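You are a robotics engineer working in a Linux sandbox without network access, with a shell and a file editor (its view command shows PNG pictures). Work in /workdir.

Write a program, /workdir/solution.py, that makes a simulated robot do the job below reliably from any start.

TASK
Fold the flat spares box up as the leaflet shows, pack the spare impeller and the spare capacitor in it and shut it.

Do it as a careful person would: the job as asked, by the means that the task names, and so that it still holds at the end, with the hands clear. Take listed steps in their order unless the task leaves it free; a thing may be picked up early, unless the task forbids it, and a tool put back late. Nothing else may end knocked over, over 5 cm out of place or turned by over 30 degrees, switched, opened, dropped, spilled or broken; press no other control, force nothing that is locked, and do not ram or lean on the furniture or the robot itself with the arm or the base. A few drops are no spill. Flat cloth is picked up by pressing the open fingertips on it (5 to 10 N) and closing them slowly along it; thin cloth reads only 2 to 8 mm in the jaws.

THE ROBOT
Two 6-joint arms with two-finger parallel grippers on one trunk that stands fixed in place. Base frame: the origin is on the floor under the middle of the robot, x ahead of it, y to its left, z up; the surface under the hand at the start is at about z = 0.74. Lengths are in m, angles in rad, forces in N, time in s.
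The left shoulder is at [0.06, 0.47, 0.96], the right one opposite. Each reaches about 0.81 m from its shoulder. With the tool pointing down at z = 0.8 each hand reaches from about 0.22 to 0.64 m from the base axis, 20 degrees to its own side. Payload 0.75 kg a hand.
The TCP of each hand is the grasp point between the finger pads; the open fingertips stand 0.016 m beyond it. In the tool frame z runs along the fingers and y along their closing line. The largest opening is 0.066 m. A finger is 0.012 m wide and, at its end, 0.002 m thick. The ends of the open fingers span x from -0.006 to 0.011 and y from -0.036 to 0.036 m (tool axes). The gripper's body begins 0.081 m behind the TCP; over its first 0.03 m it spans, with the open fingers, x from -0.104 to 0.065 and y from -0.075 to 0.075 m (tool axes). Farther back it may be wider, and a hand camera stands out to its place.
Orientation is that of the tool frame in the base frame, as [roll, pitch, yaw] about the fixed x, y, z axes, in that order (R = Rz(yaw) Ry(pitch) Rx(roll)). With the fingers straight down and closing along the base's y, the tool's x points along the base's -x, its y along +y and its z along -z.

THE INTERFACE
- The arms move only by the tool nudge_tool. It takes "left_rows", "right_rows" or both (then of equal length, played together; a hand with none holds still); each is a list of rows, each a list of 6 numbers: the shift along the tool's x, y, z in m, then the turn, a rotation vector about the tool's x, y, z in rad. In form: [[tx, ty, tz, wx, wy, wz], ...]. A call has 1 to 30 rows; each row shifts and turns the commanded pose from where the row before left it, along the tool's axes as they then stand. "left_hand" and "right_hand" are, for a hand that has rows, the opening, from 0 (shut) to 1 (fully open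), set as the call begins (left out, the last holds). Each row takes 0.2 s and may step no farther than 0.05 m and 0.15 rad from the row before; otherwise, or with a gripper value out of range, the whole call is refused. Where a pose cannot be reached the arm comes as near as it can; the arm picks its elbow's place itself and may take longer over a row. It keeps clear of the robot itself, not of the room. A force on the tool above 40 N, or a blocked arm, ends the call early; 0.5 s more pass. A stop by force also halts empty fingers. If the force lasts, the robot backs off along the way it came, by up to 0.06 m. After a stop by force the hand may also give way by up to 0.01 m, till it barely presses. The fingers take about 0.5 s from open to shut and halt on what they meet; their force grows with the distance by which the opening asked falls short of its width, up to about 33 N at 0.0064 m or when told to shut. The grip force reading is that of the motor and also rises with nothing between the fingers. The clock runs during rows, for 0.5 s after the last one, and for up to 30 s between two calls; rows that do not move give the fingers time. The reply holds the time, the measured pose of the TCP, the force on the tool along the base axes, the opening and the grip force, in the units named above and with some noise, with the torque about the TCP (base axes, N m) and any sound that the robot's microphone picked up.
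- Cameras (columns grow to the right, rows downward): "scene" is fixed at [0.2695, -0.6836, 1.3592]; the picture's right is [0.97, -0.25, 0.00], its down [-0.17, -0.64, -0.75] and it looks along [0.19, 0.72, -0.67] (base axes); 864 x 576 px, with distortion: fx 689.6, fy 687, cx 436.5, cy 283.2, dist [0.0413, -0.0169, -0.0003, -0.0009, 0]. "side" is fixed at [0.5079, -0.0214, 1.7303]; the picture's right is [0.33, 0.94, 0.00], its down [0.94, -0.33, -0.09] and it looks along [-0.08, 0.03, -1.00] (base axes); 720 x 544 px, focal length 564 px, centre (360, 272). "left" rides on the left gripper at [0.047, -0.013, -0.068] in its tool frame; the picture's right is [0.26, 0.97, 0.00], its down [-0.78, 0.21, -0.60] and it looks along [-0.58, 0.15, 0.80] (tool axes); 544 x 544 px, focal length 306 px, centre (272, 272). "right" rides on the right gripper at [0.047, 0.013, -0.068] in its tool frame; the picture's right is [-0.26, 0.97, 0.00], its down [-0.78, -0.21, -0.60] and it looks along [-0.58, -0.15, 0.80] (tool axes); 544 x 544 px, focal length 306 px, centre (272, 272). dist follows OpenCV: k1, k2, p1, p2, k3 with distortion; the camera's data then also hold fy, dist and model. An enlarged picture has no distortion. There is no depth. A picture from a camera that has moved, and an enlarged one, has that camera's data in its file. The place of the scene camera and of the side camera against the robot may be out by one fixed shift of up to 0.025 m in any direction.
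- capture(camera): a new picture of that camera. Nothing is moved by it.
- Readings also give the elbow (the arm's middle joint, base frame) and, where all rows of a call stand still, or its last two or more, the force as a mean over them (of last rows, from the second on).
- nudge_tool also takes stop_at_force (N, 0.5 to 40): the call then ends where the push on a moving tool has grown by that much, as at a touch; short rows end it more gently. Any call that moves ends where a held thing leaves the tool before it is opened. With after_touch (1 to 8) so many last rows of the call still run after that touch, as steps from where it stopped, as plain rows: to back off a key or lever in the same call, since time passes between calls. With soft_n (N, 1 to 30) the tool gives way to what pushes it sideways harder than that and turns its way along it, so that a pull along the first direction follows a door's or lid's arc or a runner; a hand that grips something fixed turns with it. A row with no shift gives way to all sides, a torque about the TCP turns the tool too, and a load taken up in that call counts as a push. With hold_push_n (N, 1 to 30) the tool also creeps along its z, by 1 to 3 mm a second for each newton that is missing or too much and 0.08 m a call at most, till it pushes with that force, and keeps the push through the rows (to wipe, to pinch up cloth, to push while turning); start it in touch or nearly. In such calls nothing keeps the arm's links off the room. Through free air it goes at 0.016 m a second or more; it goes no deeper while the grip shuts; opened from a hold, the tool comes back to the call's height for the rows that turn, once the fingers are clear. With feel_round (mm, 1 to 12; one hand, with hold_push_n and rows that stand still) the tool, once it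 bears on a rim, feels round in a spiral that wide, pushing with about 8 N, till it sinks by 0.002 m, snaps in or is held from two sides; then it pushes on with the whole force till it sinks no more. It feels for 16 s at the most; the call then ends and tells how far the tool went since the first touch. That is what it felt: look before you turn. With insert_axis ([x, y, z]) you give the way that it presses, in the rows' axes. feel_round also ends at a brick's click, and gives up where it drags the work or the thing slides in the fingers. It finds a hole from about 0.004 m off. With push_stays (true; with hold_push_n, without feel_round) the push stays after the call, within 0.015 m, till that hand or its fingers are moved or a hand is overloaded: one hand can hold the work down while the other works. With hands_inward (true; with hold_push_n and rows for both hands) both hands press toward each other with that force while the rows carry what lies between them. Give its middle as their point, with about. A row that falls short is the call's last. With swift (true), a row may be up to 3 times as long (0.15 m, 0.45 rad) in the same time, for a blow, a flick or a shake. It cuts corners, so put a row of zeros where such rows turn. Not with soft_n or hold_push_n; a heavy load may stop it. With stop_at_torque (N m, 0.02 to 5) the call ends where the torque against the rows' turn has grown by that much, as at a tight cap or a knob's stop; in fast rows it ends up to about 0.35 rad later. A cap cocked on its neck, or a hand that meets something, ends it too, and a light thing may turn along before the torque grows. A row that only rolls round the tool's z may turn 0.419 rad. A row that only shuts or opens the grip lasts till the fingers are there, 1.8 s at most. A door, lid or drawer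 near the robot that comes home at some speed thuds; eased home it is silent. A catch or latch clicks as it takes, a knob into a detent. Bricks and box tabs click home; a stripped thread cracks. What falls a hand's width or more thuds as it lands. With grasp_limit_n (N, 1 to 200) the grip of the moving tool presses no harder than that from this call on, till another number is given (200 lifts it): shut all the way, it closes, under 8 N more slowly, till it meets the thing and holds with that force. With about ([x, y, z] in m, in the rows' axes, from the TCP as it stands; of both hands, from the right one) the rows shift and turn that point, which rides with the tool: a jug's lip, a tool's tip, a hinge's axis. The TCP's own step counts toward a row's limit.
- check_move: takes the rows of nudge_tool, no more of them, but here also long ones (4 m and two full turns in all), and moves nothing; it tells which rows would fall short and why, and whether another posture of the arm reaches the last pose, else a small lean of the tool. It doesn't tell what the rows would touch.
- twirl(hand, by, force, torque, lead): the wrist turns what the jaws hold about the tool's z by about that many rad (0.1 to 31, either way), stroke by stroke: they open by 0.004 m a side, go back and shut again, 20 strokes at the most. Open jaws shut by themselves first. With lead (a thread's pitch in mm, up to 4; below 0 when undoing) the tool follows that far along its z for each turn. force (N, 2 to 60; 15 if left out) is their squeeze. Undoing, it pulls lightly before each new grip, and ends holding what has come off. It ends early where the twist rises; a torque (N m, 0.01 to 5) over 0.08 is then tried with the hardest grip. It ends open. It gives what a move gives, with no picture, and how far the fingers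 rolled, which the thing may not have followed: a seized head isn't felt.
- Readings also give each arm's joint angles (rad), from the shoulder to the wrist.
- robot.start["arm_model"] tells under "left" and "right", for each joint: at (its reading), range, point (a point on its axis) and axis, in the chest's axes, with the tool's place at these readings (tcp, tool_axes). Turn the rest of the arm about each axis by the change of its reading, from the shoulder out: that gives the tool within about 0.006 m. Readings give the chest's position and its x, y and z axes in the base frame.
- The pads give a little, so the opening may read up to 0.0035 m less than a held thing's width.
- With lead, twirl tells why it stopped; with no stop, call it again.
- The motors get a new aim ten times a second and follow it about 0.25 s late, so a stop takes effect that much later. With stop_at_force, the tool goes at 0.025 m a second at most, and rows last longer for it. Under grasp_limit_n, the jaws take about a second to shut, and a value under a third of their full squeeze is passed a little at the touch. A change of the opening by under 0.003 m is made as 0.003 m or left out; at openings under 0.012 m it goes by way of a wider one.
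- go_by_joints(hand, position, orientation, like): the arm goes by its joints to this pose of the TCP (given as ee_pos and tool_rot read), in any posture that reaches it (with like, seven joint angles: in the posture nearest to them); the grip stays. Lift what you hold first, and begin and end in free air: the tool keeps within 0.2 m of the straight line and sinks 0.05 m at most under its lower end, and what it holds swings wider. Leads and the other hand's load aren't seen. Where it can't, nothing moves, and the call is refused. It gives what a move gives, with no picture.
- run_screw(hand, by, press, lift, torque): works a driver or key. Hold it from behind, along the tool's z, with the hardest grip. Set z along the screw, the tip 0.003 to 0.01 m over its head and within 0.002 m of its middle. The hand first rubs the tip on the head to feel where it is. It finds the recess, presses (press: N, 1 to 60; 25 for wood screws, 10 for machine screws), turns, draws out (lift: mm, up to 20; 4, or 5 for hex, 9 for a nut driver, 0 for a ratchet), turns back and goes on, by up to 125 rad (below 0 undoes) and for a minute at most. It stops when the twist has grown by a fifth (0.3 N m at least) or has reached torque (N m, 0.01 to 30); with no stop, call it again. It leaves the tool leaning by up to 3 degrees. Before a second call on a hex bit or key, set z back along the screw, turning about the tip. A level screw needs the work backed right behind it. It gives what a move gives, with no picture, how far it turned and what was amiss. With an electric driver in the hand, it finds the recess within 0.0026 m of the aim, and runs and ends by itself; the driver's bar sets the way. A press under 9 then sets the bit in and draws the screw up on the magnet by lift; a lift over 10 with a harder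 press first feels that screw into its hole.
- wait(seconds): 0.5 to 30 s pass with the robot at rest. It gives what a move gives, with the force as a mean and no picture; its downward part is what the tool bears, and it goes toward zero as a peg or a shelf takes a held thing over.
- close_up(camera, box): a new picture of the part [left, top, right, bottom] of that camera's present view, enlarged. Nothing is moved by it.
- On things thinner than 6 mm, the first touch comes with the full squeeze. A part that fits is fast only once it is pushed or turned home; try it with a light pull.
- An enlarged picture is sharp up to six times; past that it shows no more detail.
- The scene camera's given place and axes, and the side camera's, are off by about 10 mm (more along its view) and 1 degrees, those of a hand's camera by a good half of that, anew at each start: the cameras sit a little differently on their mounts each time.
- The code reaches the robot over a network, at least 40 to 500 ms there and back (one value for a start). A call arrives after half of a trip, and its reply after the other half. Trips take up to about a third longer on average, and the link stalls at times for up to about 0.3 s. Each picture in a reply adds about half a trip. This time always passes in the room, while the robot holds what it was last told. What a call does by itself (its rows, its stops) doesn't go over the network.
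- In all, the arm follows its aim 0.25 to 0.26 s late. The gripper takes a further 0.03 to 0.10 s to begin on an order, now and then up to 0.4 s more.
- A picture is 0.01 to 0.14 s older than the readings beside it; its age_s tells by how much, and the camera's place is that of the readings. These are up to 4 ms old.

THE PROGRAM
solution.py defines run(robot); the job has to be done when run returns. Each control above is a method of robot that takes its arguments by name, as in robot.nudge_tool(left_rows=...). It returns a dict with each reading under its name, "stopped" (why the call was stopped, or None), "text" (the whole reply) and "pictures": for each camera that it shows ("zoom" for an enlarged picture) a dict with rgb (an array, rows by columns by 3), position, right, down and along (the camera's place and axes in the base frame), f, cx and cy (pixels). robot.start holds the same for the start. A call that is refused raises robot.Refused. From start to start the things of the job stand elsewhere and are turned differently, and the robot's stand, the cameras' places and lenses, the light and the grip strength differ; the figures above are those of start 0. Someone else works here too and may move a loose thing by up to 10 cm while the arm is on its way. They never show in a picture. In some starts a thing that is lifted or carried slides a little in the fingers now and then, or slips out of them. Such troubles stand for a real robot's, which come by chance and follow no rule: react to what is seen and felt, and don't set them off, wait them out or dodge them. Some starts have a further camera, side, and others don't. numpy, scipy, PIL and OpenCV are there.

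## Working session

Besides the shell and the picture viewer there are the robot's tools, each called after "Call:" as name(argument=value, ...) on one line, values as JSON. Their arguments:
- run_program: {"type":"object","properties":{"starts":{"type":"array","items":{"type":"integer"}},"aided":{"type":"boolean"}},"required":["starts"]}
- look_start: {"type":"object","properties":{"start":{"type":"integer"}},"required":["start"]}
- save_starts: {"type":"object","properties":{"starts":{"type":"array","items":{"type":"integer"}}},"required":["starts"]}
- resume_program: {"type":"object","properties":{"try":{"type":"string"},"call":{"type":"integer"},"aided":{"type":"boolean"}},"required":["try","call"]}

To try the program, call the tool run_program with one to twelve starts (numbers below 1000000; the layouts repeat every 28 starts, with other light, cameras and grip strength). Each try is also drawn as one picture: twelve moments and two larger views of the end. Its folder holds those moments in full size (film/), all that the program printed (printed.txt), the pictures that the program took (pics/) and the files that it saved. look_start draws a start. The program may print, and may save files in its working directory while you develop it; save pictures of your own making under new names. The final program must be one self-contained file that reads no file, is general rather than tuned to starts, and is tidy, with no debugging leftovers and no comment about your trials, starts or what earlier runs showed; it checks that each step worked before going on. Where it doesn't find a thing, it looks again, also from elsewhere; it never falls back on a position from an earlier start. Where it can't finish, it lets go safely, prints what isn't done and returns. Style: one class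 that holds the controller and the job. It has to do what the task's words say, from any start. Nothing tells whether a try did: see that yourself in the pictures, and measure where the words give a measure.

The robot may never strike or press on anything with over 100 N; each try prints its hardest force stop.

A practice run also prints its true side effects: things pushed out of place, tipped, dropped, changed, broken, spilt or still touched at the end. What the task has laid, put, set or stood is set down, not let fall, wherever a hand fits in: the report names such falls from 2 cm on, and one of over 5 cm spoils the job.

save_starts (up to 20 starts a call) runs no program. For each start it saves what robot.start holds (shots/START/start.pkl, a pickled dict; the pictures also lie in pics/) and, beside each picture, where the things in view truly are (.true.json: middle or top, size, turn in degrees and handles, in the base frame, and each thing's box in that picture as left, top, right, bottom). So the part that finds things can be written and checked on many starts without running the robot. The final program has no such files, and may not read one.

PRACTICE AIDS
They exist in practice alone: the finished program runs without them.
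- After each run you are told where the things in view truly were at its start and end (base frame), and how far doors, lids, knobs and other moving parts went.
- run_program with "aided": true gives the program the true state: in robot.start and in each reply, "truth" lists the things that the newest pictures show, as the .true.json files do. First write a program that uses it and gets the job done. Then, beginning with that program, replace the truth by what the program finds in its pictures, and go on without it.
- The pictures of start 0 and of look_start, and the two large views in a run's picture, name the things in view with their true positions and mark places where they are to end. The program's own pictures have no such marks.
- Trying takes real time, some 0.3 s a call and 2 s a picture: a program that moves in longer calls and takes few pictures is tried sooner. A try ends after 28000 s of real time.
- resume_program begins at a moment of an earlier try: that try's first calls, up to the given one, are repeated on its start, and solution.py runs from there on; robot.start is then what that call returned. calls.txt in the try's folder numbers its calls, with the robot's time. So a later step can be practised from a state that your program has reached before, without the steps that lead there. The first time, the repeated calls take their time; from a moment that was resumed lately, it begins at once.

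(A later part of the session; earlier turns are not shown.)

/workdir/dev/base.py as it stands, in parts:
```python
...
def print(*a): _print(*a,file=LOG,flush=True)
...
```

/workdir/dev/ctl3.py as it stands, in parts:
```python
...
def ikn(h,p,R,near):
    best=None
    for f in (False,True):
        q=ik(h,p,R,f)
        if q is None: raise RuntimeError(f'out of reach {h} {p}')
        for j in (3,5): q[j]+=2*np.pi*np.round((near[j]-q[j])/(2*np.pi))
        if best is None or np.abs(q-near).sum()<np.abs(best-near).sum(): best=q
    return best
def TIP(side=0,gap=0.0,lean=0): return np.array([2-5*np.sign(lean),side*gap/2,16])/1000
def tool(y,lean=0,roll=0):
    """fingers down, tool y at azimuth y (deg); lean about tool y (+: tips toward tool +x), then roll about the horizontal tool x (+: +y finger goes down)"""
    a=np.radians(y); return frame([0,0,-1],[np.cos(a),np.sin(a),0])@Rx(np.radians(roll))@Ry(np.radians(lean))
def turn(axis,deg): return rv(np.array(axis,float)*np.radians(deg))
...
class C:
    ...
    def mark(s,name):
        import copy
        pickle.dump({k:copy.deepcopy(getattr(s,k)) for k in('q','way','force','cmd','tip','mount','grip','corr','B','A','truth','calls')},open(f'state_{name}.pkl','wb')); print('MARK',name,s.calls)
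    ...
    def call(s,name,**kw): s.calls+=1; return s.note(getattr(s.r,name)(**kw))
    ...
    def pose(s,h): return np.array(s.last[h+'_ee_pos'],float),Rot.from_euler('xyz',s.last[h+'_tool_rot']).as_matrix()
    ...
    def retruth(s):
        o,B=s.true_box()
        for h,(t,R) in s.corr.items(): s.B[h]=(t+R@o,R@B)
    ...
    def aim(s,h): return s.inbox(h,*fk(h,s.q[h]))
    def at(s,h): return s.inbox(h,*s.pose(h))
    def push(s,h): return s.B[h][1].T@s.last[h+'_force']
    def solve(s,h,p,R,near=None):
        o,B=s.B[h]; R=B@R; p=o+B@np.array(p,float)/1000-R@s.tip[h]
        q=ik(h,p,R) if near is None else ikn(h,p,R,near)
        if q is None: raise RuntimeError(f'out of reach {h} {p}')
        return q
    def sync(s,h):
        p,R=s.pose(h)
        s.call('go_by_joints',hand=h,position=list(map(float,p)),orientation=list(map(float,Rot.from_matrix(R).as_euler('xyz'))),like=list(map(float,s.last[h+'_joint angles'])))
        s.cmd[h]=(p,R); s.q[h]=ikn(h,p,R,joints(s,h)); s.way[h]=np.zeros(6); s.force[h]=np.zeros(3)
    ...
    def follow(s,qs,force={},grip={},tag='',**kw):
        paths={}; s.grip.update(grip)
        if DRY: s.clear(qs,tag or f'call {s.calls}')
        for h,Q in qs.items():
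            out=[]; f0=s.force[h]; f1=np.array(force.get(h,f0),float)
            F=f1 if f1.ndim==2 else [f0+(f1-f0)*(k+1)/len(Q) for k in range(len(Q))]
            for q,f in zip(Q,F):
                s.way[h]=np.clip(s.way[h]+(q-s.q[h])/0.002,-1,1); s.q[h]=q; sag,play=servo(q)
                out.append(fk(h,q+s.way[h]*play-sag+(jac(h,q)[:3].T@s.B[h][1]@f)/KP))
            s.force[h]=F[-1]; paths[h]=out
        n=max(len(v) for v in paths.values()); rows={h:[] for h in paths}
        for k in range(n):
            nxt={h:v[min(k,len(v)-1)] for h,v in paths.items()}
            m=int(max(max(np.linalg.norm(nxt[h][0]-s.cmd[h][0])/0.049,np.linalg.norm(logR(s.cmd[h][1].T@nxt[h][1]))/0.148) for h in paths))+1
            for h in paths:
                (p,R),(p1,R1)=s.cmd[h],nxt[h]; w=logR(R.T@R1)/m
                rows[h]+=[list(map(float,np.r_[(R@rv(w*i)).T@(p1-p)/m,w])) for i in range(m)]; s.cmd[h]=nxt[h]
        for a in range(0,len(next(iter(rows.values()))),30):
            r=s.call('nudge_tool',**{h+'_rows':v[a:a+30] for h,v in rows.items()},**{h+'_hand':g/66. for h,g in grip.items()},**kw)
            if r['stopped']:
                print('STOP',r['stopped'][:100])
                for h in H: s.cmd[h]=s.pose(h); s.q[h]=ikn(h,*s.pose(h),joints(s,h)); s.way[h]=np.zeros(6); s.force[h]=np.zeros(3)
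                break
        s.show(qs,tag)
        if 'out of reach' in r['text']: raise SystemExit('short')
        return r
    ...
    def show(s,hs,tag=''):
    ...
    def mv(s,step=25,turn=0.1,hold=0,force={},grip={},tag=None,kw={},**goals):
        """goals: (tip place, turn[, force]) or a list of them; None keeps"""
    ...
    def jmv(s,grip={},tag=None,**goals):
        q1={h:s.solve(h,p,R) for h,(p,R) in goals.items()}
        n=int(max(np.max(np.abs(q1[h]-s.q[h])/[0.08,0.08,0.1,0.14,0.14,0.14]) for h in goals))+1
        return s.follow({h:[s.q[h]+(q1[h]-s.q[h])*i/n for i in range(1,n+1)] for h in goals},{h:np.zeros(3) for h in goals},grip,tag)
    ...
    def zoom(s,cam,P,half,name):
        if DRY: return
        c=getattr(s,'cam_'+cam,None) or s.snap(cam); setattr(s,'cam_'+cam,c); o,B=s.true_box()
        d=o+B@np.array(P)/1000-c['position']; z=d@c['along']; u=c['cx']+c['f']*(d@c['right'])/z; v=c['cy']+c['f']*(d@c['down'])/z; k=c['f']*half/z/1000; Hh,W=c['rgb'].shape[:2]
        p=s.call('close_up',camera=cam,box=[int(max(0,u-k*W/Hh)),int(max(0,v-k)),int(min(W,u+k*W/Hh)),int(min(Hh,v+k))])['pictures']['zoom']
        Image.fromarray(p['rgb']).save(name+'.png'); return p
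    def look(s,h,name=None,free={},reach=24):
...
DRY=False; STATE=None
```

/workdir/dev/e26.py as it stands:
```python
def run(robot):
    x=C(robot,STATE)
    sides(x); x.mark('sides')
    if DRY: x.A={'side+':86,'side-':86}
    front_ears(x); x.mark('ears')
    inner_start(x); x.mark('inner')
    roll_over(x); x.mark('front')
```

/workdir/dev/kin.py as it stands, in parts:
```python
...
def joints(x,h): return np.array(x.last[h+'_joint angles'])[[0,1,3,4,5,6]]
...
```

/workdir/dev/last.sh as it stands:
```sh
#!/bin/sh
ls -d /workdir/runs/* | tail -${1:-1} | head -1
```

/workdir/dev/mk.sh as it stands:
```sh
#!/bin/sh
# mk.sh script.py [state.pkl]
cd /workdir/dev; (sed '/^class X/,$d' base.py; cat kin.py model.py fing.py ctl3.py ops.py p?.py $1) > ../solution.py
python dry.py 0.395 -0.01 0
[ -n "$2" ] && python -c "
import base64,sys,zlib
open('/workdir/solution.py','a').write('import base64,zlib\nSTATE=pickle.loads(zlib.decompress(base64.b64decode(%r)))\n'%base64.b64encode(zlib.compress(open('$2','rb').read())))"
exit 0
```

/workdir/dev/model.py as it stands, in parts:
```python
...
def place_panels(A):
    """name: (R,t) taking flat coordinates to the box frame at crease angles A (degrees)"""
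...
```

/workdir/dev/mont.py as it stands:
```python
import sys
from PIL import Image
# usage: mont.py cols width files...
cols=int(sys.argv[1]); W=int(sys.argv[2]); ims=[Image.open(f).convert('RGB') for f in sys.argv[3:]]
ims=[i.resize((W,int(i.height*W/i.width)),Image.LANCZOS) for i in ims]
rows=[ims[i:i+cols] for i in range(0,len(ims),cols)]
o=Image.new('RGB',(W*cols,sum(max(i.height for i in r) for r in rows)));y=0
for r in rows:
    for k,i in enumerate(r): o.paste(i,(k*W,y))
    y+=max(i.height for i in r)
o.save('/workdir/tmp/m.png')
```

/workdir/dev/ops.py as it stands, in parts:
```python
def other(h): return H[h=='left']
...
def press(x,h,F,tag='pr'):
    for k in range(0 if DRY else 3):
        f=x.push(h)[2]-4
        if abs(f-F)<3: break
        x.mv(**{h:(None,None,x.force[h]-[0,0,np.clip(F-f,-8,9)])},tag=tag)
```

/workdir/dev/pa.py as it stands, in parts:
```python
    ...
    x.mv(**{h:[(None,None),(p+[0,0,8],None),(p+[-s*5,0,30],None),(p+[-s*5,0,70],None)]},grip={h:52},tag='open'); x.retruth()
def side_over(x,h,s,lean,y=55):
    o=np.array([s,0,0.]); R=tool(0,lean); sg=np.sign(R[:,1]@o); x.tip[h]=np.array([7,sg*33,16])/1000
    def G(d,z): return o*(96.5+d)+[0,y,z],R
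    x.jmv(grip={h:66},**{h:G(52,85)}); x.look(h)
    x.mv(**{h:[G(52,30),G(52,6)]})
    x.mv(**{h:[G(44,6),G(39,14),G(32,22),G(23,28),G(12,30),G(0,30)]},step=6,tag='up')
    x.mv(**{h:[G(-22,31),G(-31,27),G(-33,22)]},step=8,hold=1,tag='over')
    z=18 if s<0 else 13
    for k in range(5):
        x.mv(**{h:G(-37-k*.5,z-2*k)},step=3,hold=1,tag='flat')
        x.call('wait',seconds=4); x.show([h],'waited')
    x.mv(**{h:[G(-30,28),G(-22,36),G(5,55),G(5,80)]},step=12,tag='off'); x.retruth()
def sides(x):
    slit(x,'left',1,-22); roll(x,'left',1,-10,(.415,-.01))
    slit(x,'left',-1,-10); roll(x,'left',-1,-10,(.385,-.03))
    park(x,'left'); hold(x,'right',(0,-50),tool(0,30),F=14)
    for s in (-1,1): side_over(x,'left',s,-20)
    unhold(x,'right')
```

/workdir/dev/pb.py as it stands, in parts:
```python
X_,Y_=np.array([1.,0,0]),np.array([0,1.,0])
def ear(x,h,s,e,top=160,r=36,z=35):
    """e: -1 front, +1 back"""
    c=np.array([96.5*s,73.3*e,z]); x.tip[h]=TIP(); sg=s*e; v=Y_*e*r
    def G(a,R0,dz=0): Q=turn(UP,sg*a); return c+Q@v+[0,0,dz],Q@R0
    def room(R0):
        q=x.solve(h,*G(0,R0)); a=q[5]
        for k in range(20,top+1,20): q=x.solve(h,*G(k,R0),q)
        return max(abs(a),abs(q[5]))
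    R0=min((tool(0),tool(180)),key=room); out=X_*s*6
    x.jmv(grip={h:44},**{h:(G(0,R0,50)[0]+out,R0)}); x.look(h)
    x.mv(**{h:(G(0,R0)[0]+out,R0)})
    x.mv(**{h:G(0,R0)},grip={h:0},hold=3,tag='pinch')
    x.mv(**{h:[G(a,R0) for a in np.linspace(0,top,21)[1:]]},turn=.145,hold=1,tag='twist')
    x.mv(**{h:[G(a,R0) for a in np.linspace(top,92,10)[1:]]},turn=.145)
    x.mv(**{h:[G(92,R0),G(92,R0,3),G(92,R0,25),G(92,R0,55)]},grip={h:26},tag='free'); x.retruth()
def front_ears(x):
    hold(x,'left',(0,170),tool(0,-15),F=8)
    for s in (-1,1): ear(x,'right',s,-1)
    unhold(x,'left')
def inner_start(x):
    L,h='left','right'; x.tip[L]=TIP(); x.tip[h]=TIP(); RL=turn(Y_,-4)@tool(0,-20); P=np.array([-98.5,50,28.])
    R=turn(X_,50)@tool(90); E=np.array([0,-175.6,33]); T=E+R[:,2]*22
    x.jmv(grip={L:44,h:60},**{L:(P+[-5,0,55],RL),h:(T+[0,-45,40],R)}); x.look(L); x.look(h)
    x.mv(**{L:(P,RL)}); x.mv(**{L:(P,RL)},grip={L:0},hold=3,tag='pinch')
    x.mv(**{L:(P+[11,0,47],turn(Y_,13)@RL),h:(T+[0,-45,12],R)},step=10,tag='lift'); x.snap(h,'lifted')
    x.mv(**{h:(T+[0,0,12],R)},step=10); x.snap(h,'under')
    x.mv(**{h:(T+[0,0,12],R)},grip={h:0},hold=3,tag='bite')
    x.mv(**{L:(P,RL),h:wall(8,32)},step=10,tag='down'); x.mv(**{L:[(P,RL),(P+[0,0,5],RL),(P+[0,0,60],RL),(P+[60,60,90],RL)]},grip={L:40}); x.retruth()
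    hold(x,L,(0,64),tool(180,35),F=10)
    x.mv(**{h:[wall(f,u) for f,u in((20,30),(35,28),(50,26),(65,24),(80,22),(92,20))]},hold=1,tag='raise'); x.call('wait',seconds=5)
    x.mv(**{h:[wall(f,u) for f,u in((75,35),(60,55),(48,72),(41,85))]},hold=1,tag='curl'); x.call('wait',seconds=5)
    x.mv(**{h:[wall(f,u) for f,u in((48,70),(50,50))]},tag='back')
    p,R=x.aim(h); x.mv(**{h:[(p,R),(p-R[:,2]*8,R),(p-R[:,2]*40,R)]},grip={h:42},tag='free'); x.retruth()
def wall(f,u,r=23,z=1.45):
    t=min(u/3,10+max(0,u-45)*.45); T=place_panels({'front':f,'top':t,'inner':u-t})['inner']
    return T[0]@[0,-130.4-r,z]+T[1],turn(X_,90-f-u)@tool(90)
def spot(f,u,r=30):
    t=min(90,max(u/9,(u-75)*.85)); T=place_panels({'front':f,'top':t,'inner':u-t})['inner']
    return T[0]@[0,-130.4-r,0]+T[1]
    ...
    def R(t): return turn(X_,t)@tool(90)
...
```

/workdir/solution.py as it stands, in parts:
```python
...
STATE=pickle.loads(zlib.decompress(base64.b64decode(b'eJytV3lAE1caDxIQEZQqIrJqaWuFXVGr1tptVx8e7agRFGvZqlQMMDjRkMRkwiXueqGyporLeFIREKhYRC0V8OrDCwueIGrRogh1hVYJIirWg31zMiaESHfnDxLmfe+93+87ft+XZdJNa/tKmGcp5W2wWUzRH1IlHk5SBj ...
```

```bash
cd /workdir; d=$(dev/last.sh); tail -n +22 $d/log.txt
```

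```text
over l -72,53,23 e -8,-2,1 F -14,13,10 g 66.0/0 | ear-=-4 rear-=-4 side-=137 @[394, -25, 741] 1 0
flat l -68,52,21 e -9,-3,3 F -16,15,13 g 66.0/0 | ear-=-13 rear-=-13 side-=141 @[396, -26, 741] 1 0
waited l -67,52,20 e -7,-3,2 F -13,12,11 g 66.0/0 | ear-=-20 rear-=-20 side-=144 
flat l -67,52,20 e -8,-3,4 F -14,13,13 g 66.0/0 | ear-=-21 rear-=-21 
waited l -66,52,19 e -7,-3,3 F -14,14,12 g 66.0/0 | ear-=-27 rear-=-27 side-=146 @[397, -27, 741] 1 0
flat l -66,52,19 e -7,-3,5 F -13,11,12 g 66.0/0 |  
waited l -65,52,19 e -6,-3,5 F -11,12,12 g 66.0/0 | ear-=-28 rear-=-28 side-=147 
flat l -64,51,19 e -6,-4,7 F -11,11,15 g 66.0/0 | ear-=-30 rear-=-30 
waited l -64,51,18 e -6,-4,6 F -10,10,13 g 66.0/0 | ear-=-37 rear-=-37 side-=149 @[398, -27, 741] 1 0
flat l -63,51,17 e -6,-4,7 F -12,14,16 g 66.0/0 | ear-=-43 rear-=-43 side-=151 
waited l -62,51,15 e -5,-4,5 F -11,10,11 g 66.0/0 | ear-=-61 rear-=-61 side-=156 
off l -102,54,80 e 0,-1,0 F 1,0,-6 g 66.0/0 | ear-=-30 rear-=-30 side-=92 
  look l 65 72 0.81 [ -1 -11   2] [0 0 0]
up l 106,61,35 e 10,6,5 F 16,-8,-2 g 66.0/0 | side+=67 @[393, -24, 741] 3 0
over l 71,57,30 e 7,2,8 F 5,-2,7 g 66.0/0 | side+=124 
flat l 69,55,24 e 9,0,11 F 5,1,10 g 66.0/0 | side+=135 
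waited l 68,55,23 e 8,0,10 F 4,1,10 g 66.0/0 | ear+=-6 side+=137 rear+=-6 
flat l 68,55,23 e 9,0,12 F 3,1,12 g 66.0/0 |  
waited l 68,55,22 e 9,0,11 F 2,2,13 g 66.0/0 | ear+=-8 side+=138 rear+=-8 
flat l 68,55,22 e 10,0,13 F 3,2,12 g 66.0/0 |  
waited l 68,55,21 e 9,0,12 F 3,3,13 g 66.0/0 | ear+=-10 rear+=-10 
flat l 68,55,21 e 10,0,14 F 2,4,14 g 66.0/0 |  
waited l 68,54,21 e 10,-1,14 F 2,4,14 g 66.0/0 | ear+=-11 side+=140 rear+=-11 
flat l 69,54,21 e 11,-1,16 F 6,0,14 g 66.0/0 |  
waited l 69,54,20 e 11,-1,15 F 4,2,15 g 66.0/0 | ear+=-13 rear+=-13 
off l 103,57,79 e 2,2,-1 F -1,0,-6 g 66.0/0 | ear+=-1 side+=84 rear+=-1 @[392, -24, 741] 3 0
MARK sides 80
```

```bash
cd /workdir/dev; python - <<'E'
s=open('pa.py').read()
a=s.index("def side_over"); b=s.index("def sides(x)")
s=s[:a]+"""def side_over(x,h,s,lean,y=55):
    o=np.array([s,0,0.]); R=tool(0,lean); sg=np.sign(R[:,1]@o); x.tip[h]=np.array([7,sg*33,16])/1000
    def G(d,z,r=0): return o*(96.5+d)+[0,y,z],turn([0,-s,0],r)@R
    x.jmv(grip={h:66},**{h:G(52,85)}); x.look(h)
    x.mv(**{h:[G(52,30),G(52,6)]})
    x.mv(**{h:[G(44,6),G(39,14),G(32,22,2),G(23,28,4),G(12,30,6),G(0,30,8),G(-22,31,10),G(-31,27,10),G(-35,20,10),G(-38,15,10)]},step=6,hold=1,tag='over')
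    for k in range(1 if DRY else 6):
        x.mv(**{h:(None,None,x.force[h]-[0,0,np.clip(22-x.push(h)[2],-6,6)])},hold=7,tag='flat')
        if k>2 and x.at(h)[0][2]<16: break
    x.call('wait',seconds=4); x.show([h],'waited')
    x.mv(**{h:[(*G(-30,28,8),[0,0,0]),G(-22,36,4),G(-5,55),G(0,80)]},step=12,tag='off'); x.retruth()
"""+s[b:]
open('pa.py','w').write(s)
s=open('pb.py').read()
s=s.replace("q=x.solve(h,*G(0,R0)); a=q[5]","q=x.solve(h,*G(a0,R0)); a=q[5]").replace("range(20,top+1,20)","range(0,top+1,20)").replace("r=36,z=35):","r=36,z=35,a0=-22):")
s=s.replace("""    x.jmv(grip={h:44},**{h:(G(0,R0,50)[0]+out,R0)}); x.look(h)
    x.mv(**{h:(G(0,R0)[0]+out,R0)})
    x.mv(**{h:G(0,R0)},grip={h:0},hold=3,tag='pinch')
    x.mv(**{h:[G(a,R0) for a in np.linspace(0,top,21)[1:]]}""","""    x.jmv(grip={h:48},**{h:G(a0,R0,50)}); x.look(h)
    x.mv(**{h:G(a0,R0)})
    x.mv(**{h:G(a0,R0)},grip={h:0},hold=3,tag='pinch')
    x.mv(**{h:[G(a,R0) for a in np.linspace(a0,top,23)[1:]]}""")
s=s.replace("RL=turn(Y_,-4)@tool(0,-20); P=np.array([-98.5,50,28.])","RL=tool(0,-20); P=np.array([-96.5,50,28.])")
open('pb.py','w').write(s)
E
sed -i "s/'side+':86,'side-':86/'side+':92,'side-':92/" e26.py; ./mk.sh e26.py ../runs/033_start5/state_placed.pkl
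```

```text
MARK sides 37
MARK ears 53
MARK inner 71
MARK front 79
time 186
```

Call:
resume_program(try="033_start5", call=15, aided=true)

```text
start 5: the program ran to its end; ended at 236 s after 115 calls; force stops 0; side effects: none; picture: runs/045_start5/film.png
truly, at the start (base frame, m): flat spares box middle [0.387, -0.017, 0.741], turned -14.0 degrees; spare impeller middle [0.534, -0.287, 0.752], turned -124.0 degrees; flat spares box inside top [0.387, -0.015, 0.743], turned -14.0 degrees; spare capacitor middle [0.41, 0.456, 0.752], turned 113.0 degrees; flat spares box inner wall middle [0.349, -0.166, 0.741], turned to 0.0 degrees (shut 90.0, open 0.0); flat spares box wall top middle [0.355, -0.14, 0.741], turned to -0.0 degrees (shut 90.0, open 0.0); flat spares box front wall middle [0.362, -0.114, 0.741], turned to -0.0 degrees (shut 90.0, open 0.0); flat spares box right front ear middle [0.478, -0.146, 0.741], turned to -0.0 degrees (shut 90.0, open 0.0); flat spares box left front ear middle [0.245, -0.087, 0.741], turned to -0.0 degrees (shut 90.0, open 0.0); flat spares box right side middle [0.503, -0.047, 0.741], turned to 0.0 degrees (shut 90.0, open 0.0); flat spares box left lid wing middle [0.329, 0.202, 0.741], turned to 0.0 degrees (shut 90.0, open 0.0); flat spares box left back ear middle [0.295, 0.109, 0.741], turned to 0.0 degrees (shut 90.0, open 0.0); flat spares box lid middle [0.435, 0.172, 0.741], turned to 0.0 degrees (shut 90.0, open 0.0); flat spares box left side middle [0.27, 0.012, 0.741], turned to 0.0 degrees (shut 90.0, open 0.0); flat spares box back wall middle [0.411, 0.08, 0.741], turned to -0.0 degrees (shut 90.0, open 0.0); flat spares box lid flap middle [0.457, 0.26, 0.741], turned to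 0.0 degrees (shut 90.0, open 0.0)
truly, at the end (base frame, m): flat spares box middle [0.399, 0.003, 0.741], turned 7.0 degrees; spare impeller middle [0.534, -0.287, 0.752], turned -124.0 degrees; flat spares box inside top [0.399, 0.005, 0.743], turned 7.0 degrees; spare capacitor middle [0.41, 0.456, 0.752], turned 113.0 degrees; flat spares box inner wall middle [0.41, -0.094, 0.803], turned to 68.8 degrees (shut 90.0, open 0.0); flat spares box back wall middle [0.387, 0.103, 0.741], turned to 0.0 degrees (shut 90.0, open 0.0); flat spares box wall top middle [0.411, -0.104, 0.781], turned to 1.4 degrees (shut 90.0, open 0.0); flat spares box front wall middle [0.409, -0.088, 0.76], turned to 51.6 degrees (shut 90.0, open 0.0); flat spares box right front ear middle [0.476, -0.065, 0.767], turned to 83.9 degrees (shut 90.0, open 0.0); flat spares box right side middle [0.496, 0.014, 0.765], turned to 85.6 degrees (shut 90.0, open 0.0); flat spares box left side middle [0.301, -0.008, 0.765], turned to 85.7 degrees (shut 90.0, open 0.0); flat spares box right back ear middle [0.499, 0.111, 0.764], turned to -31.6 degrees (shut 90.0, open 0.0); flat spares box left front ear middle [0.339, -0.081, 0.767], turned to 83.9 degrees (shut 90.0, open 0.0); flat spares box left back ear middle [0.277, 0.085, 0.764], turned to -30.9 degrees (shut 90.0, open 0.0); flat spares box lid middle [0.376, 0.197, 0.741], turned to -0.0 degrees (shut 90.0, open 0.0); flat spares box right lid wing middle [0.485, 0.212, 0.742], turned to 0.6 degrees (shut 90.0, open 0.0)
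truly, parts that move: flat spares box inner wall turns from 90 (shut) to 0 (open) degrees: 0 at the start, 0 to 126.2 on the way, 68.8 at the end; flat spares box wall top turns from 90 (shut) to 0 (open) degrees: -0 at the start, -0 to 13.8 on the way, 1.4 at the end; flat spares box front wall turns from 90 (shut) to 0 (open) degrees: -0 at the start, -1.4 to 91.1 on the way, 51.6 at the end; flat spares box right front ear turns from 90 (shut) to 0 (open) degrees: -0 at the start, -59.1 to 155.9 on the way, 83.9 at the end; flat spares box left front ear turns from 90 (shut) to 0 (open) degrees: -0 at the start, -57.1 to 159.3 on the way, 83.9 at the end; flat spares box right side turns from 90 (shut) to 0 (open) degrees: 0 at the start, -1 to 154.7 on the way, 85.6 at the end; flat spares box left lid wing turns from 90 (shut) to 0 (open) degrees: 0 at the start, 0 to 0.7 on the way, 0.7 at the end; flat spares box left back ear turns from 90 (shut) to 0 (open) degrees: 0 at the start, -57.1 to 1.8 on the way, -30.9 at the end
```

```bash
cd /workdir; d=$(dev/last.sh); tail -n +22 $d/log.txt; rm tmp/m.png; python dev/mont.py 3 400 $d/s[1-5].png
```

```text
flat l -66,51,19 e -7,-4,4 F -11,9,15 g 66.0/0 | ear-=-28 rear-=-28 side-=146 
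flat l -65,52,17 e -6,-3,2 F -7,4,17 g 66.0/0 | ear-=-48 rear-=-48 side-=152 @[396, -27, 741] 1 0
flat l -64,52,16 e -6,-3,1 F -10,8,21 g 66.0/0 | ear-=-54 rear-=-54 side-=153 
flat l -64,52,16 e -6,-3,1 F -7,3,21 g 66.0/0 |  
flat l -64,52,16 e -6,-3,1 F -10,6,21 g 65.8/0 | ear-=-56 rear-=-56 
flat l -64,52,16 e -6,-3,1 F -6,2,22 g 65.8/0 |  
waited l -64,52,16 e -5,-3,1 F -6,3,23 g 65.8/0 | ear-=-57 rear-=-57 
off l -99,57,79 e -2,2,-1 F 5,-6,-4 g 66.0/0 | ear-=-31 rear-=-31 side-=92 
  look l 61 73 0.81 [ -1 -10   2] [-1  0  0]
over l 67,56,25 e 8,1,10 F 6,0,11 g 66.0/0 | ear+=-2 side+=136 rear+=-2 @[391, -24, 741] 3 0
flat l 65,56,23 e 7,1,8 F 4,1,14 g 66.0/0 | ear+=-10 side+=140 rear+=-10 
flat l 64,56,22 e 5,1,7 F 5,0,17 g 66.0/0 | ear+=-19 side+=143 rear+=-19 
flat l 63,56,20 e 4,1,5 F -3,5,19 g 66.0/0 | ear+=-28 side+=147 rear+=-28 
flat l 62,56,19 e 4,1,4 F 4,-2,20 g 66.0/0 | ear+=-34 side+=148 rear+=-34 
flat l 61,56,17 e 3,1,2 F -1,3,20 g 65.8/0 | ear+=-56 side+=154 rear+=-56 @[391, -23, 741] 3 0
flat l 61,56,17 e 3,1,2 F 4,0,25 g 65.8/0 | ear+=-58 rear+=-58 
waited l 61,56,17 e 3,1,2 F 2,0,27 g 65.8/0 |  
off l 97,56,80 e 0,1,0 F -2,0,-4 g 66.0/0 | ear+=-32 side+=92 rear+=-32 
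MARK sides 72
  look l 74 177 0.8 [9 5 0] [0 0 0]
hold l -1,171,4 e -1,1,1 F -5,6,13 g 66.0/0 |  @[390, -25, 742] 3 0
  look r 79 44 0.83 [0 3 1] [2 0 0]
pinch r -109,-107,33 e 1,0,-2 F 1,-1,7 g 1.8/33 | ear-=-22 @[389, -25, 741] 2 0
twist r -84,-38,35 e 0,1,0 F 8,10,-1 g 1.8/33 | ear-=159 @[390, -26, 742] 2 1
free r -61,-72,90 e 0,0,0 F -1,-1,-5 g 25.7/0 | ear-=82 @[390, -26, 741] 2 0
  look r 86 175 0.75 [  0 -12  -8] [-2  1 -1]
pinch r 109,-109,29 e -1,-2,-6 F -9,-8,1 g 1.8/33 | ear+=-22 side+=90 @[389, -27, 742] 2 0
twist r 83,-45,30 e -1,-5,-5 F -17,-17,1 g 2.0/33 | ear+=156 side+=87 @[390, -26, 743] 2 1
free r 61,-73,91 e 0,-1,1 F -1,-2,-5 g 26.0/0 | ear+=82 side+=89 @[390, -26, 742] 2 0
MARK ears 92
  look l 94 76 0.9 [-8  8 -1] [0 0 0]
  look r 95 124 0.92 [-12   4  -2] [-1  0  1]
pinch l -95,49,28 e 2,-1,0 F -3,6,3 g 1.8/33 | side-=90 @[392, -26, 742] 2 0
lift l -86,50,75 e 0,0,0 F -7,8,1 g 1.8/33 |  @[392, -25, 768] 2 13
lift r 2,-205,30 e 2,-1,-1 F -6,0,4 g 59.8/0 |  
bite r 5,-159,31 e 5,0,0 F -3,-1,6 g 6.2/33 | inner=15 top=12 front=-1 side-=92 @[392, -22, 767] 3 11
down l -96,52,28 e 0,2,0 F 1,2,6 g 2.0/33 | inner=21 top=14 front=4 side-=91 @[391, -20, 742] 4 0
down r 5,-151,26 e 5,-4,1 F -6,-8,6 g 2.0/33 |  
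  look l 107 55 0.54 [0 0 0] [0 0 0]
raise r -2,-65,77 e -2,1,1 F -15,-17,3 g 2.0/33 | inner=16 top=8 front=87 ear+=89 ear-=89 side+=86 side-=86 @[399, -15, 741] 6 0
curl r 0,-98,58 e 0,3,1 F -7,-8,2 g 2.0/33 | inner=67 top=13 front=43 ear+=82 ear-=83 @[399, -16, 741] 6 0
back r 0,-107,68 e 0,-1,1 F 9,9,-1 g 2.0/33 | inner=47 top=4 front=48 @[399, -17, 741] 6 0
free r 0,-99,105 e 0,0,-1 F 0,-1,-6 g 41.8/0 | inner=38 top=1 
MARK inner 115
  look r 117 46 0.9 [ 3 -3  3] [0 0 0]
up90 r 2,-71,65 e 2,-3,-1 F -8,-6,3 g 59.6/0 | inner=40 top=2 front=90 ear+=90 ear-=90 side+=84 side-=85 
flat r 6,-52,56 e 6,-3,4 F -8,-9,7 g 59.8/0 | inner=74 top=13 front=91 ear+=98 ear-=99 
u110 r 5,-64,42 e 5,-2,7 F -1,-2,-2 g 38.9/0 | inner=83 top=10 ear+=91 ear-=90 
STOP stopped in row 4 (right hand): the held thing left the tool; the commanded pose is now the measured 
u130 r 4,-66,37 e 0,0,0 F 5,2,1 g 30.8/3 | inner=102 
STOP stopped in row 3 (right hand): the held thing left the tool; the commanded pose is now the measured 
u150 r 6,-67,39 e 0,0,0 F 6,4,1 g 22.0/4 | inner=115 top=8 @[401, -15, 742] 7 1
squeeze r 6,-69,37 e 6,5,15 F -10,-9,5 g 15.0/23 | inner=126 top=13 @[401, -13, 741] 7 0
free r 3,-71,92 e 3,2,12 F 0,-1,-4 g 39.6/0 | inner=69 top=1 front=52 ear+=84 ear-=84 side+=86 @[399, 3, 741] 7 0
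MARK front 130
```

View /workdir/tmp/m.png

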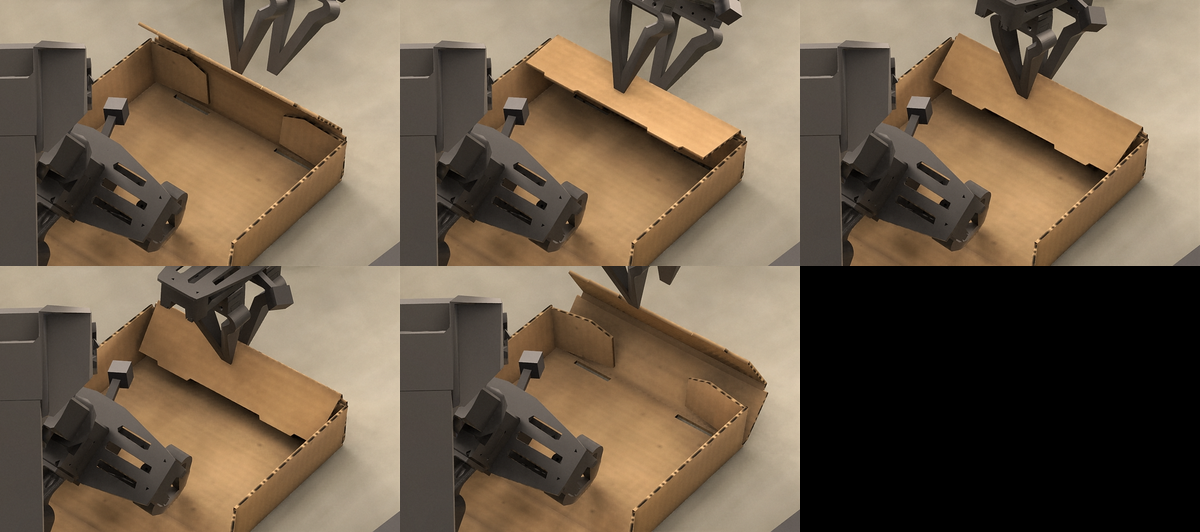

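```bash
cd /workdir/dev; python - <<'E'
s=open('pb.py').read()
s=s.replace("turn=.145,hold=1,tag='twist')","turn=.145,hold=1,tag='twist'); x.call('wait',seconds=2.5)")
a=s.index("    x.mv(**{h:[wall(f,u) for f,u in((20,30)"); b=s.index("    p,R=x.aim(h); x.mv(**{h:[(p,R),(p-R[:,2]*8")
s=s[:a]+"""    x.mv(**{h:[wall(f,u) for f,u in((20,26),(35,22),(50,18),(65,16),(80,16),(92,16))]},hold=1,tag='raise'); x.call('wait',seconds=5)
    x.mv(**{h:[wall(f,u) for f,u in((75,10),(55,6))]},tag='back')
"""+s[b:]
s=s.replace("h:wall(8,32)}","h:wall(12,26)}")
s=s[:s.index("def spot")]+"""def spot(f,t,i,r):
    T=place_panels({'front':f,'top':t,'inner':i})['inner']
    return T[0]@[0,-130.4-r,0]+T[1]
def fix(x,h,tag='fix',k=1.):
    p,R=x.aim(h); e=x.at(h)[0]-p; return x.mv(**{h:(None,None,x.force[h]-k*e*[.7,.7,2.])},tag=tag,hold=1)
def roll_over(x):
    h='right'; x.tip[h]=np.array([2,29,16])/1000; Z=lambda n:x.zoom('scene',(0,-70,30),110,n)
    def G(y,z,t,f=None): return np.array([0,y,z]),turn(X_,t)@tool(90),f
    x.mv(**{h:[G(-165,125,10),G(-175,90,35),G(-150,62,45)]},grip={h:56}); x.look(h,'s0',reach=0)
    x.mv(**{h:[(spot(f,2,4,15),G(0,0,45)[1]) for f in(50,62,76,88)]},step=8,tag='up90'); Z('s1')
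    x.mv(**{h:[G(-68,70,42),G(-58,68,40,[0,4,0])]},step=5,tag='break')
    x.mv(**{h:[G(-47,62,35),G(-41,51,30,[0,0,-3])]},step=5,tag='flat'); Z('s2')
    x.mv(**{h:[G(-42,39,20),G(-49,27,8,[0,0,-6])]},step=5,tag='down'); Z('s3')
    x.tip[h]=TIP()
    x.mv(**{h:[G(-75,20,4),G(-73.4,15,0,[0,0,-3])]},grip={h:0},step=3,hold=5,tag='squeeze',kw={'grasp_limit_n':20}); Z('s4')
    x.mv(**{h:[G(-73.4,17,0,[0,0,0]),G(-73.4,24,0),G(-73.4,80,0)]},grip={h:40},tag='free',kw={'grasp_limit_n':200}); Z('s5')
"""
open('pb.py','w').write(s)
E
cat > e28.py <<'E'
def run(robot):
    x=C(robot,STATE)
    if DRY: x.A={'side+':92,'side-':92}
    front_ears(x); x.mark('ears')
    inner_start(x); x.mark('inner')
    roll_over(x); x.mark('front')
E
./mk.sh e28.py ../runs/045_start5/state_sides.pkl
```

```text
   !! twist r.reach=12
   !! call 17 r.reach=16
MARK ears 20
MARK inner 36
MARK front 43
time 103
```

Call:
resume_program(try="045_start5", call=72, aided=true)

```text
start 5: the program ran to its end; ended at 235 s after 58 calls; force stops 0; side effects: sp box is still touched; picture: runs/046_start5/film.png
truly, at the start (base frame, m): flat spares box middle [0.387, -0.017, 0.741], turned -14.0 degrees; spare impeller middle [0.534, -0.287, 0.752], turned -124.0 degrees; flat spares box inside top [0.387, -0.015, 0.743], turned -14.0 degrees; spare capacitor middle [0.41, 0.456, 0.752], turned 113.0 degrees; flat spares box inner wall middle [0.349, -0.166, 0.741], turned to 0.0 degrees (shut 90.0, open 0.0); flat spares box wall top middle [0.355, -0.14, 0.741], turned to -0.0 degrees (shut 90.0, open 0.0); flat spares box front wall middle [0.362, -0.114, 0.741], turned to -0.0 degrees (shut 90.0, open 0.0); flat spares box right front ear middle [0.478, -0.146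, 0.741], turned to -0.0 degrees (shut 90.0, open 0.0); flat spares box left front ear middle [0.245, -0.087, 0.741], turned to -0.0 degrees (shut 90.0, open 0.0); flat spares box right side middle [0.503, -0.047, 0.741], turned to 0.0 degrees (shut 90.0, open 0.0); flat spares box left lid wing middle [0.329, 0.202, 0.741], turned to 0.0 degrees (shut 90.0, open 0.0); flat spares box left back ear middle [0.295, 0.109, 0.741], turned to 0.0 degrees (shut 90.0, open 0.0); flat spares box lid middle [0.435, 0.172, 0.741], turned to 0.0 degrees (shut 90.0, open 0.0); flat spares box left side middle [0.27, 0.012, 0.741], turned to 0.0 degrees (shut 90.0, open 0.0); flat spares box back wall middle [0.411, 0.08, 0.741], turned to -0.0 degrees (shut 90.0, open 0.0); flat spares box lid flap middle [0.457, 0.26, 0.741], turned to 0.0 degrees (shut 90.0, open 0.0)
truly, at the end (base frame, m): flat spares box middle [0.396, 0.003, 0.741], turned 6.0 degrees; spare impeller middle [0.534, -0.287, 0.752], turned -124.0 degrees; flat spares box inside top [0.396, 0.005, 0.743], turned 6.0 degrees; spare capacitor middle [0.41, 0.456, 0.752], turned 113.0 degrees; flat spares box back wall middle [0.385, 0.103, 0.742], turned to 0.2 degrees (shut 90.0, open 0.0); flat spares box inner wall middle [0.406, -0.086, 0.804], turned to 20.9 degrees (shut 90.0, open 0.0); flat spares box wall top middle [0.407, -0.101, 0.782], turned to 52.9 degrees (shut 90.0, open 0.0); flat spares box front wall middle [0.406, -0.087, 0.76], turned to 51.9 degrees (shut 90.0, open 0.0); flat spares box right front ear middle [0.471, -0.062, 0.765], turned to 89.3 degrees (shut 90.0, open 0.0); flat spares box right back ear middle [0.495, 0.111, 0.765], turned to -31.7 degrees (shut 90.0, open 0.0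); flat spares box right side middle [0.492, 0.014, 0.765], turned to 90.1 degrees (shut 90.0, open 0.0); flat spares box left back ear middle [0.273, 0.087, 0.763], turned to -30.9 degrees (shut 90.0, open 0.0); flat spares box lid middle [0.375, 0.198, 0.742], turned to -0.2 degrees (shut 90.0, open 0.0); flat spares box left side middle [0.297, -0.007, 0.765], turned to 82.7 degrees (shut 90.0, open 0.0); flat spares box left front ear middle [0.292, -0.106, 0.763], turned to -32.2 degrees (shut 90.0, open 0.0); flat spares box right lid wing middle [0.483, 0.213, 0.742], turned to 0.6 degrees (shut 90.0, open 0.0)
truly, parts that move: flat spares box inner wall turns from 90 (shut) to 0 (open) degrees: 0 at the start, 0 to 44.7 on the way, 20.9 at the end; flat spares box wall top turns from 90 (shut) to 0 (open) degrees: -0 at the start, -0.9 to 98.2 on the way, 52.9 at the end; flat spares box front wall turns from 90 (shut) to 0 (open) degrees: -0 at the start, -0 to 91.4 on the way, 51.9 at the end; flat spares box right front ear turns from 90 (shut) to 0 (open) degrees: -0 at the start, -59.1 to 158.7 on the way, 89.3 at the end; flat spares box left front ear turns from 90 (shut) to 0 (open) degrees: -0 at the start, -58 to 0.3 on the way, -32.2 at the end; flat spares box right side turns from 90 (shut) to 0 (open) degrees: 0 at the start, -1 to 154.7 on the way, 90.1 at the end; flat spares box left lid wing turns from 90 (shut) to 0 (open) degrees: 0 at the start, 0 to 0.7 on the way, 0.7 at the end; flat spares box left back ear turns from 90 (shut) to 0 (open) degrees: 0 at the start, -57.1 to 1.8 on the way, -30.9 at the end
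```

```bash
cd /workdir; d=$(dev/last.sh); grep -v look $d/log.txt; rm tmp/m.png; python dev/mont.py 3 400 $d/s[1-5].png
```

```text
pinch r -109,-108,33 e 1,-1,-2 F 1,1,3 g 1.8/33 | ear+=-32 ear-=-22 side+=92 rear-=-31 side-=90 rear+=-32 @[390, -25, 742] 3 0
STOP stopped in row 4 (right hand): the held thing left the tool; the commanded pose is now the measured 
twist r -94,-109,35 e 0,0,0 F 0,-1,0 g 0.0/23 | ear-=-25 side-=86 back=-1 
free r -58,-68,97 e 2,5,7 F -2,-1,-6 g 26.0/0 |  
pinch r 113,-102,41 e 3,5,6 F -13,-9,1 g 1.8/33 | ear+=-21 @[393, -24, 742] 4 0
twist r 87,-39,41 e 3,0,6 F -16,-15,-1 g 2.0/33 | ear+=158 side+=86 lid=1 @[389, -14, 743] 2 0
free r 62,-70,100 e 2,2,10 F -1,-1,-6 g 26.0/0 | ear+=90 side+=90 back=-0 @[387, -14, 742] 1 0
MARK ears 93
pinch l -90,45,37 e 6,-5,9 F -3,5,3 g 1.8/33 | lid=0 side-=89 @[395, -14, 742] 1 0
lift l -83,49,84 e 3,-1,9 F -6,8,1 g 1.8/33 |  @[391, -11, 768] 1 13
lift r 4,-201,37 e 4,2,6 F -6,-1,4 g 59.8/0 |  
bite r 8,-154,38 e 8,4,8 F -3,-2,4 g 4.8/33 | inner=17 top=13 front=1 side-=90 @[391, -8, 765] 1 12
down l -92,50,37 e 4,0,9 F 0,4,7 g 2.0/33 | inner=13 top=10 front=14 @[393, -6, 742] 3 0
down r 11,-149,35 e 11,-1,7 F -2,-9,6 g 1.8/33 |  
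hold l 3,64,5 e 3,0,2 F -4,2,8 g 65.8/0 | inner=14 front=9 back=2 @[388, 2, 744] 3 2
hold l 3,64,4 e 3,0,1 F -5,3,14 g 66.0/0 |  
raise r -2,-64,83 e -2,3,6 F -17,-20,0 g 2.2/33 | inner=10 top=8 front=88 ear-=-58 side-=86 @[396, 4, 743] 6 1
back r 5,-118,73 e 5,1,8 F 11,5,-3 g 2.0/33 | inner=2 top=-1 front=59 ear-=-32 side-=82 back=0 @[395, 3, 741] 6 0
free r 1,-136,106 e 1,2,6 F 8,6,-4 g 41.8/0 | front=49 
MARK inner 116
up90 r 6,-80,78 e 6,-1,8 F -8,-7,4 g 55.7/0 | inner=8 top=5 front=86 ear-=-45 @[395, 3, 742] 6 1
break r 7,-58,77 e 7,0,9 F -7,-11,3 g 55.2/0 | inner=16 top=20 front=91 ear+=112 ear-=-58 back=1 @[395, 3, 743] 6 1
flat r 7,-42,61 e 7,-1,10 F -8,-8,6 g 55.9/0 | top=55 @[395, 3, 742] 6 1
down r 4,-45,37 e 4,4,10 F -6,-6,6 g 56.1/1 | top=93 front=86 ear+=89 ear-=-53 side-=84 back=0 @[395, 3, 741] 6 0
squeeze r 5,-72,29 e 5,2,14 F -9,-10,14 g 19.4/14 | inner=45 top=98 front=88 ear-=-57 
free r 3,-72,89 e 3,2,9 F -2,-1,-5 g 39.8/0 | inner=21 top=53 front=52 ear-=-32 side-=83 @[396, 3, 741] 6 0
MARK front 130
```

View /workdir/tmp/m.png

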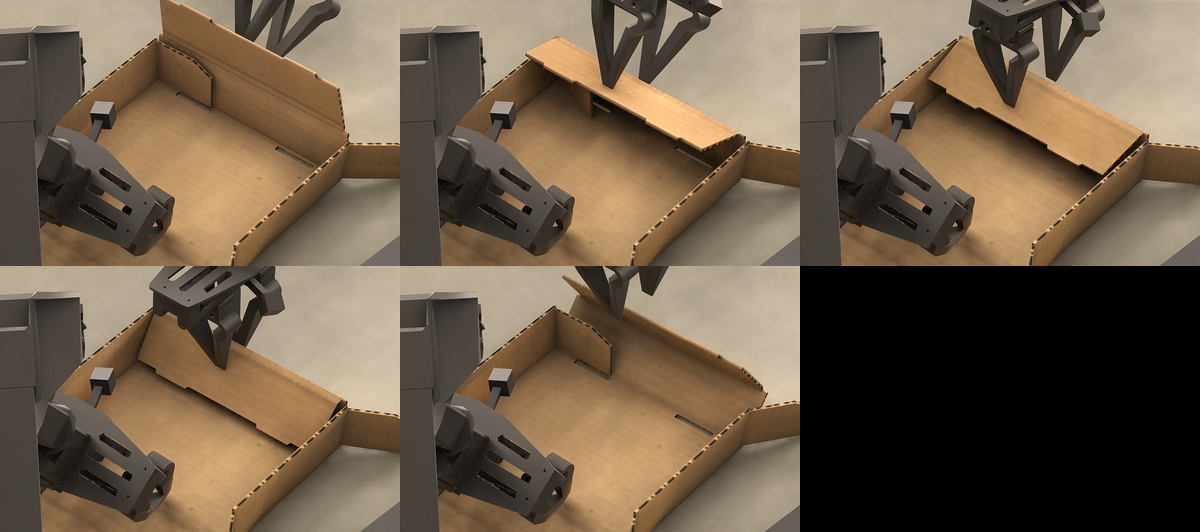

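```bash
cd /workdir/dev; python - <<'E'
s=open('ctl3.py').read()
s=s.replace("""                print('STOP',r['stopped'][:100])
                for h in H: s.cmd[h]=s.pose(h); s.q[h]=ikn(h,*s.pose(h),joints(s,h)); s.way[h]=np.zeros(6); s.force[h]=np.zeros(3)
                break""","""                print('STOP',r['stopped'][:400])
                for h in H: s.sync(h)
                break""")
open('ctl3.py','w').write(s)
s=open('pb.py').read()
s=s.replace("""    x.mv(**{h:[G(a,R0) for a in np.linspace(a0,top,23)[1:]]},turn=.145,hold=1,tag='twist');""","""    if x.mv(**{h:[G(a,R0) for a in np.linspace(a0,top,23)[1:]]},turn=.145,hold=1,tag='twist')['stopped']:
        x.mv(**{h:(x.aim(h)[0]+[0,0,55],None)},grip={h:26},tag='lost'); press(x,other(h),8); x.retruth(); return ear(x,h,s,e,top,r,z,a0)
   """)
open('pb.py','w').write(s)
E
./mk.sh e28.py ../runs/045_start5/state_sides.pkl
```

```text
   !! twist r.reach=12
   !! call 17 r.reach=16
MARK ears 20
MARK inner 36
MARK front 43
time 103
```

Call:
resume_program(try="045_start5", call=72, aided=true)

```text
start 5: the program ran to its end; ended at 235 s after 59 calls; force stops 1, the hardest at 40 N; side effects: sp box is still touched; picture: runs/047_start5/film.png
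truly, at the start (base frame, m): flat spares box middle [0.387, -0.017, 0.741], turned -14.0 degrees; spare impeller middle [0.534, -0.287, 0.752], turned -124.0 degrees; flat spares box inside top [0.387, -0.015, 0.743], turned -14.0 degrees; spare capacitor middle [0.41, 0.456, 0.752], turned 113.0 degrees; flat spares box inner wall middle [0.349, -0.166, 0.741], turned to 0.0 degrees (shut 90.0, open 0.0); flat spares box wall top middle [0.355, -0.14, 0.741], turned to -0.0 degrees (shut 90.0, open 0.0); flat spares box front wall middle [0.362, -0.114, 0.741], turned to -0.0 degrees (shut 90.0, open 0.0); flat spares box right front ear middle [0.478, -0.146, 0.741], turned to -0.0 degrees (shut 90.0, open 0.0); flat spares box left front ear middle [0.245, -0.087, 0.741], turned to -0.0 degrees (shut 90.0, open 0.0); flat spares box right side middle [0.503, -0.047, 0.741], turned to 0.0 degrees (shut 90.0, open 0.0); flat spares box left lid wing middle [0.329, 0.202, 0.741], turned to 0.0 degrees (shut 90.0, open 0.0); flat spares box left back ear middle [0.295, 0.109, 0.741], turned to 0.0 degrees (shut 90.0, open 0.0); flat spares box lid middle [0.435, 0.172, 0.741], turned to 0.0 degrees (shut 90.0, open 0.0); flat spares box left side middle [0.27, 0.012, 0.741], turned to 0.0 degrees (shut 90.0, open 0.0); flat spares box back wall middle [0.411, 0.08, 0.741], turned to -0.0 degrees (shut 90.0, open 0.0); flat spares box lid flap middle [0.457, 0.26, 0.741], turned to 0.0 degrees (shut 90.0, open 0.0)
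truly, at the end (base frame, m): flat spares box middle [0.398, -0.034, 0.741], turned 3.0 degrees; spare impeller middle [0.534, -0.287, 0.752], turned -124.0 degrees; flat spares box inside top [0.398, -0.032, 0.743], turned 3.0 degrees; spare capacitor middle [0.41, 0.456, 0.752], turned 113.0 degrees; flat spares box back wall middle [0.393, 0.066, 0.742], turned to 0.3 degrees (shut 90.0, open 0.0); flat spares box front wall middle [0.402, -0.134, 0.742], turned to 0.4 degrees (shut 90.0, open 0.0); flat spares box right front ear middle [0.468, -0.105, 0.765], turned to 88.6 degrees (shut 90.0, open 0.0); flat spares box left front ear middle [0.334, -0.111, 0.765], turned to 88.8 degrees (shut 90.0, open 0.0); flat spares box wall top middle [0.403, -0.161, 0.742], turned to 1.1 degrees (shut 90.0, open 0.0); flat spares box left back ear middle [0.283, 0.057, 0.765], turned to -30.9 degrees (shut 90.0, open 0.0); flat spares box inner wall middle [0.404, -0.187, 0.743], turned to 1.2 degrees (shut 90.0, open 0.0); flat spares box lid middle [0.389, 0.161, 0.742], turned to -0.3 degrees (shut 90.0, open 0.0); flat spares box right side middle [0.494, -0.029, 0.765], turned to 89.2 degrees (shut 90.0, open 0.0); flat spares box left side middle [0.301, -0.038, 0.765], turned to 90.0 degrees (shut 90.0, open 0.0); flat spares box right lid wing middle [0.499, 0.169, 0.742], turned to 0.6 degrees (shut 90.0, open 0.0); flat spares box left lid wing middle [0.279, 0.159, 0.742], turned to 0.7 degrees (shut 90.0, open 0.0)
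truly, parts that move: flat spares box inner wall turns from 90 (shut) to 0 (open) degrees: 0 at the start, 0 to 1.4 on the way, 1.2 at the end; flat spares box wall top turns from 90 (shut) to 0 (open) degrees: -0 at the start, -0 to 1.2 on the way, 1.1 at the end; flat spares box front wall turns from 90 (shut) to 0 (open) degrees: -0 at the start, -0 to 1 on the way, 0.4 at the end; flat spares box right front ear turns from 90 (shut) to 0 (open) degrees: -0 at the start, -31.7 to 156.1 on the way, 88.6 at the end; flat spares box left front ear turns from 90 (shut) to 0 (open) degrees: -0 at the start, -31 to 156.4 on the way, 88.8 at the end; flat spares box right side turns from 90 (shut) to 0 (open) degrees: 0 at the start, 0 to 92.2 on the way, 89.2 at the end; flat spares box left lid wing turns from 90 (shut) to 0 (open) degrees: 0 at the start, 0 to 0.7 on the way, 0.7 at the end; flat spares box left back ear turns from 90 (shut) to 0 (open) degrees: 0 at the start, -31 to 0 on the way, -30.9 at the end
```

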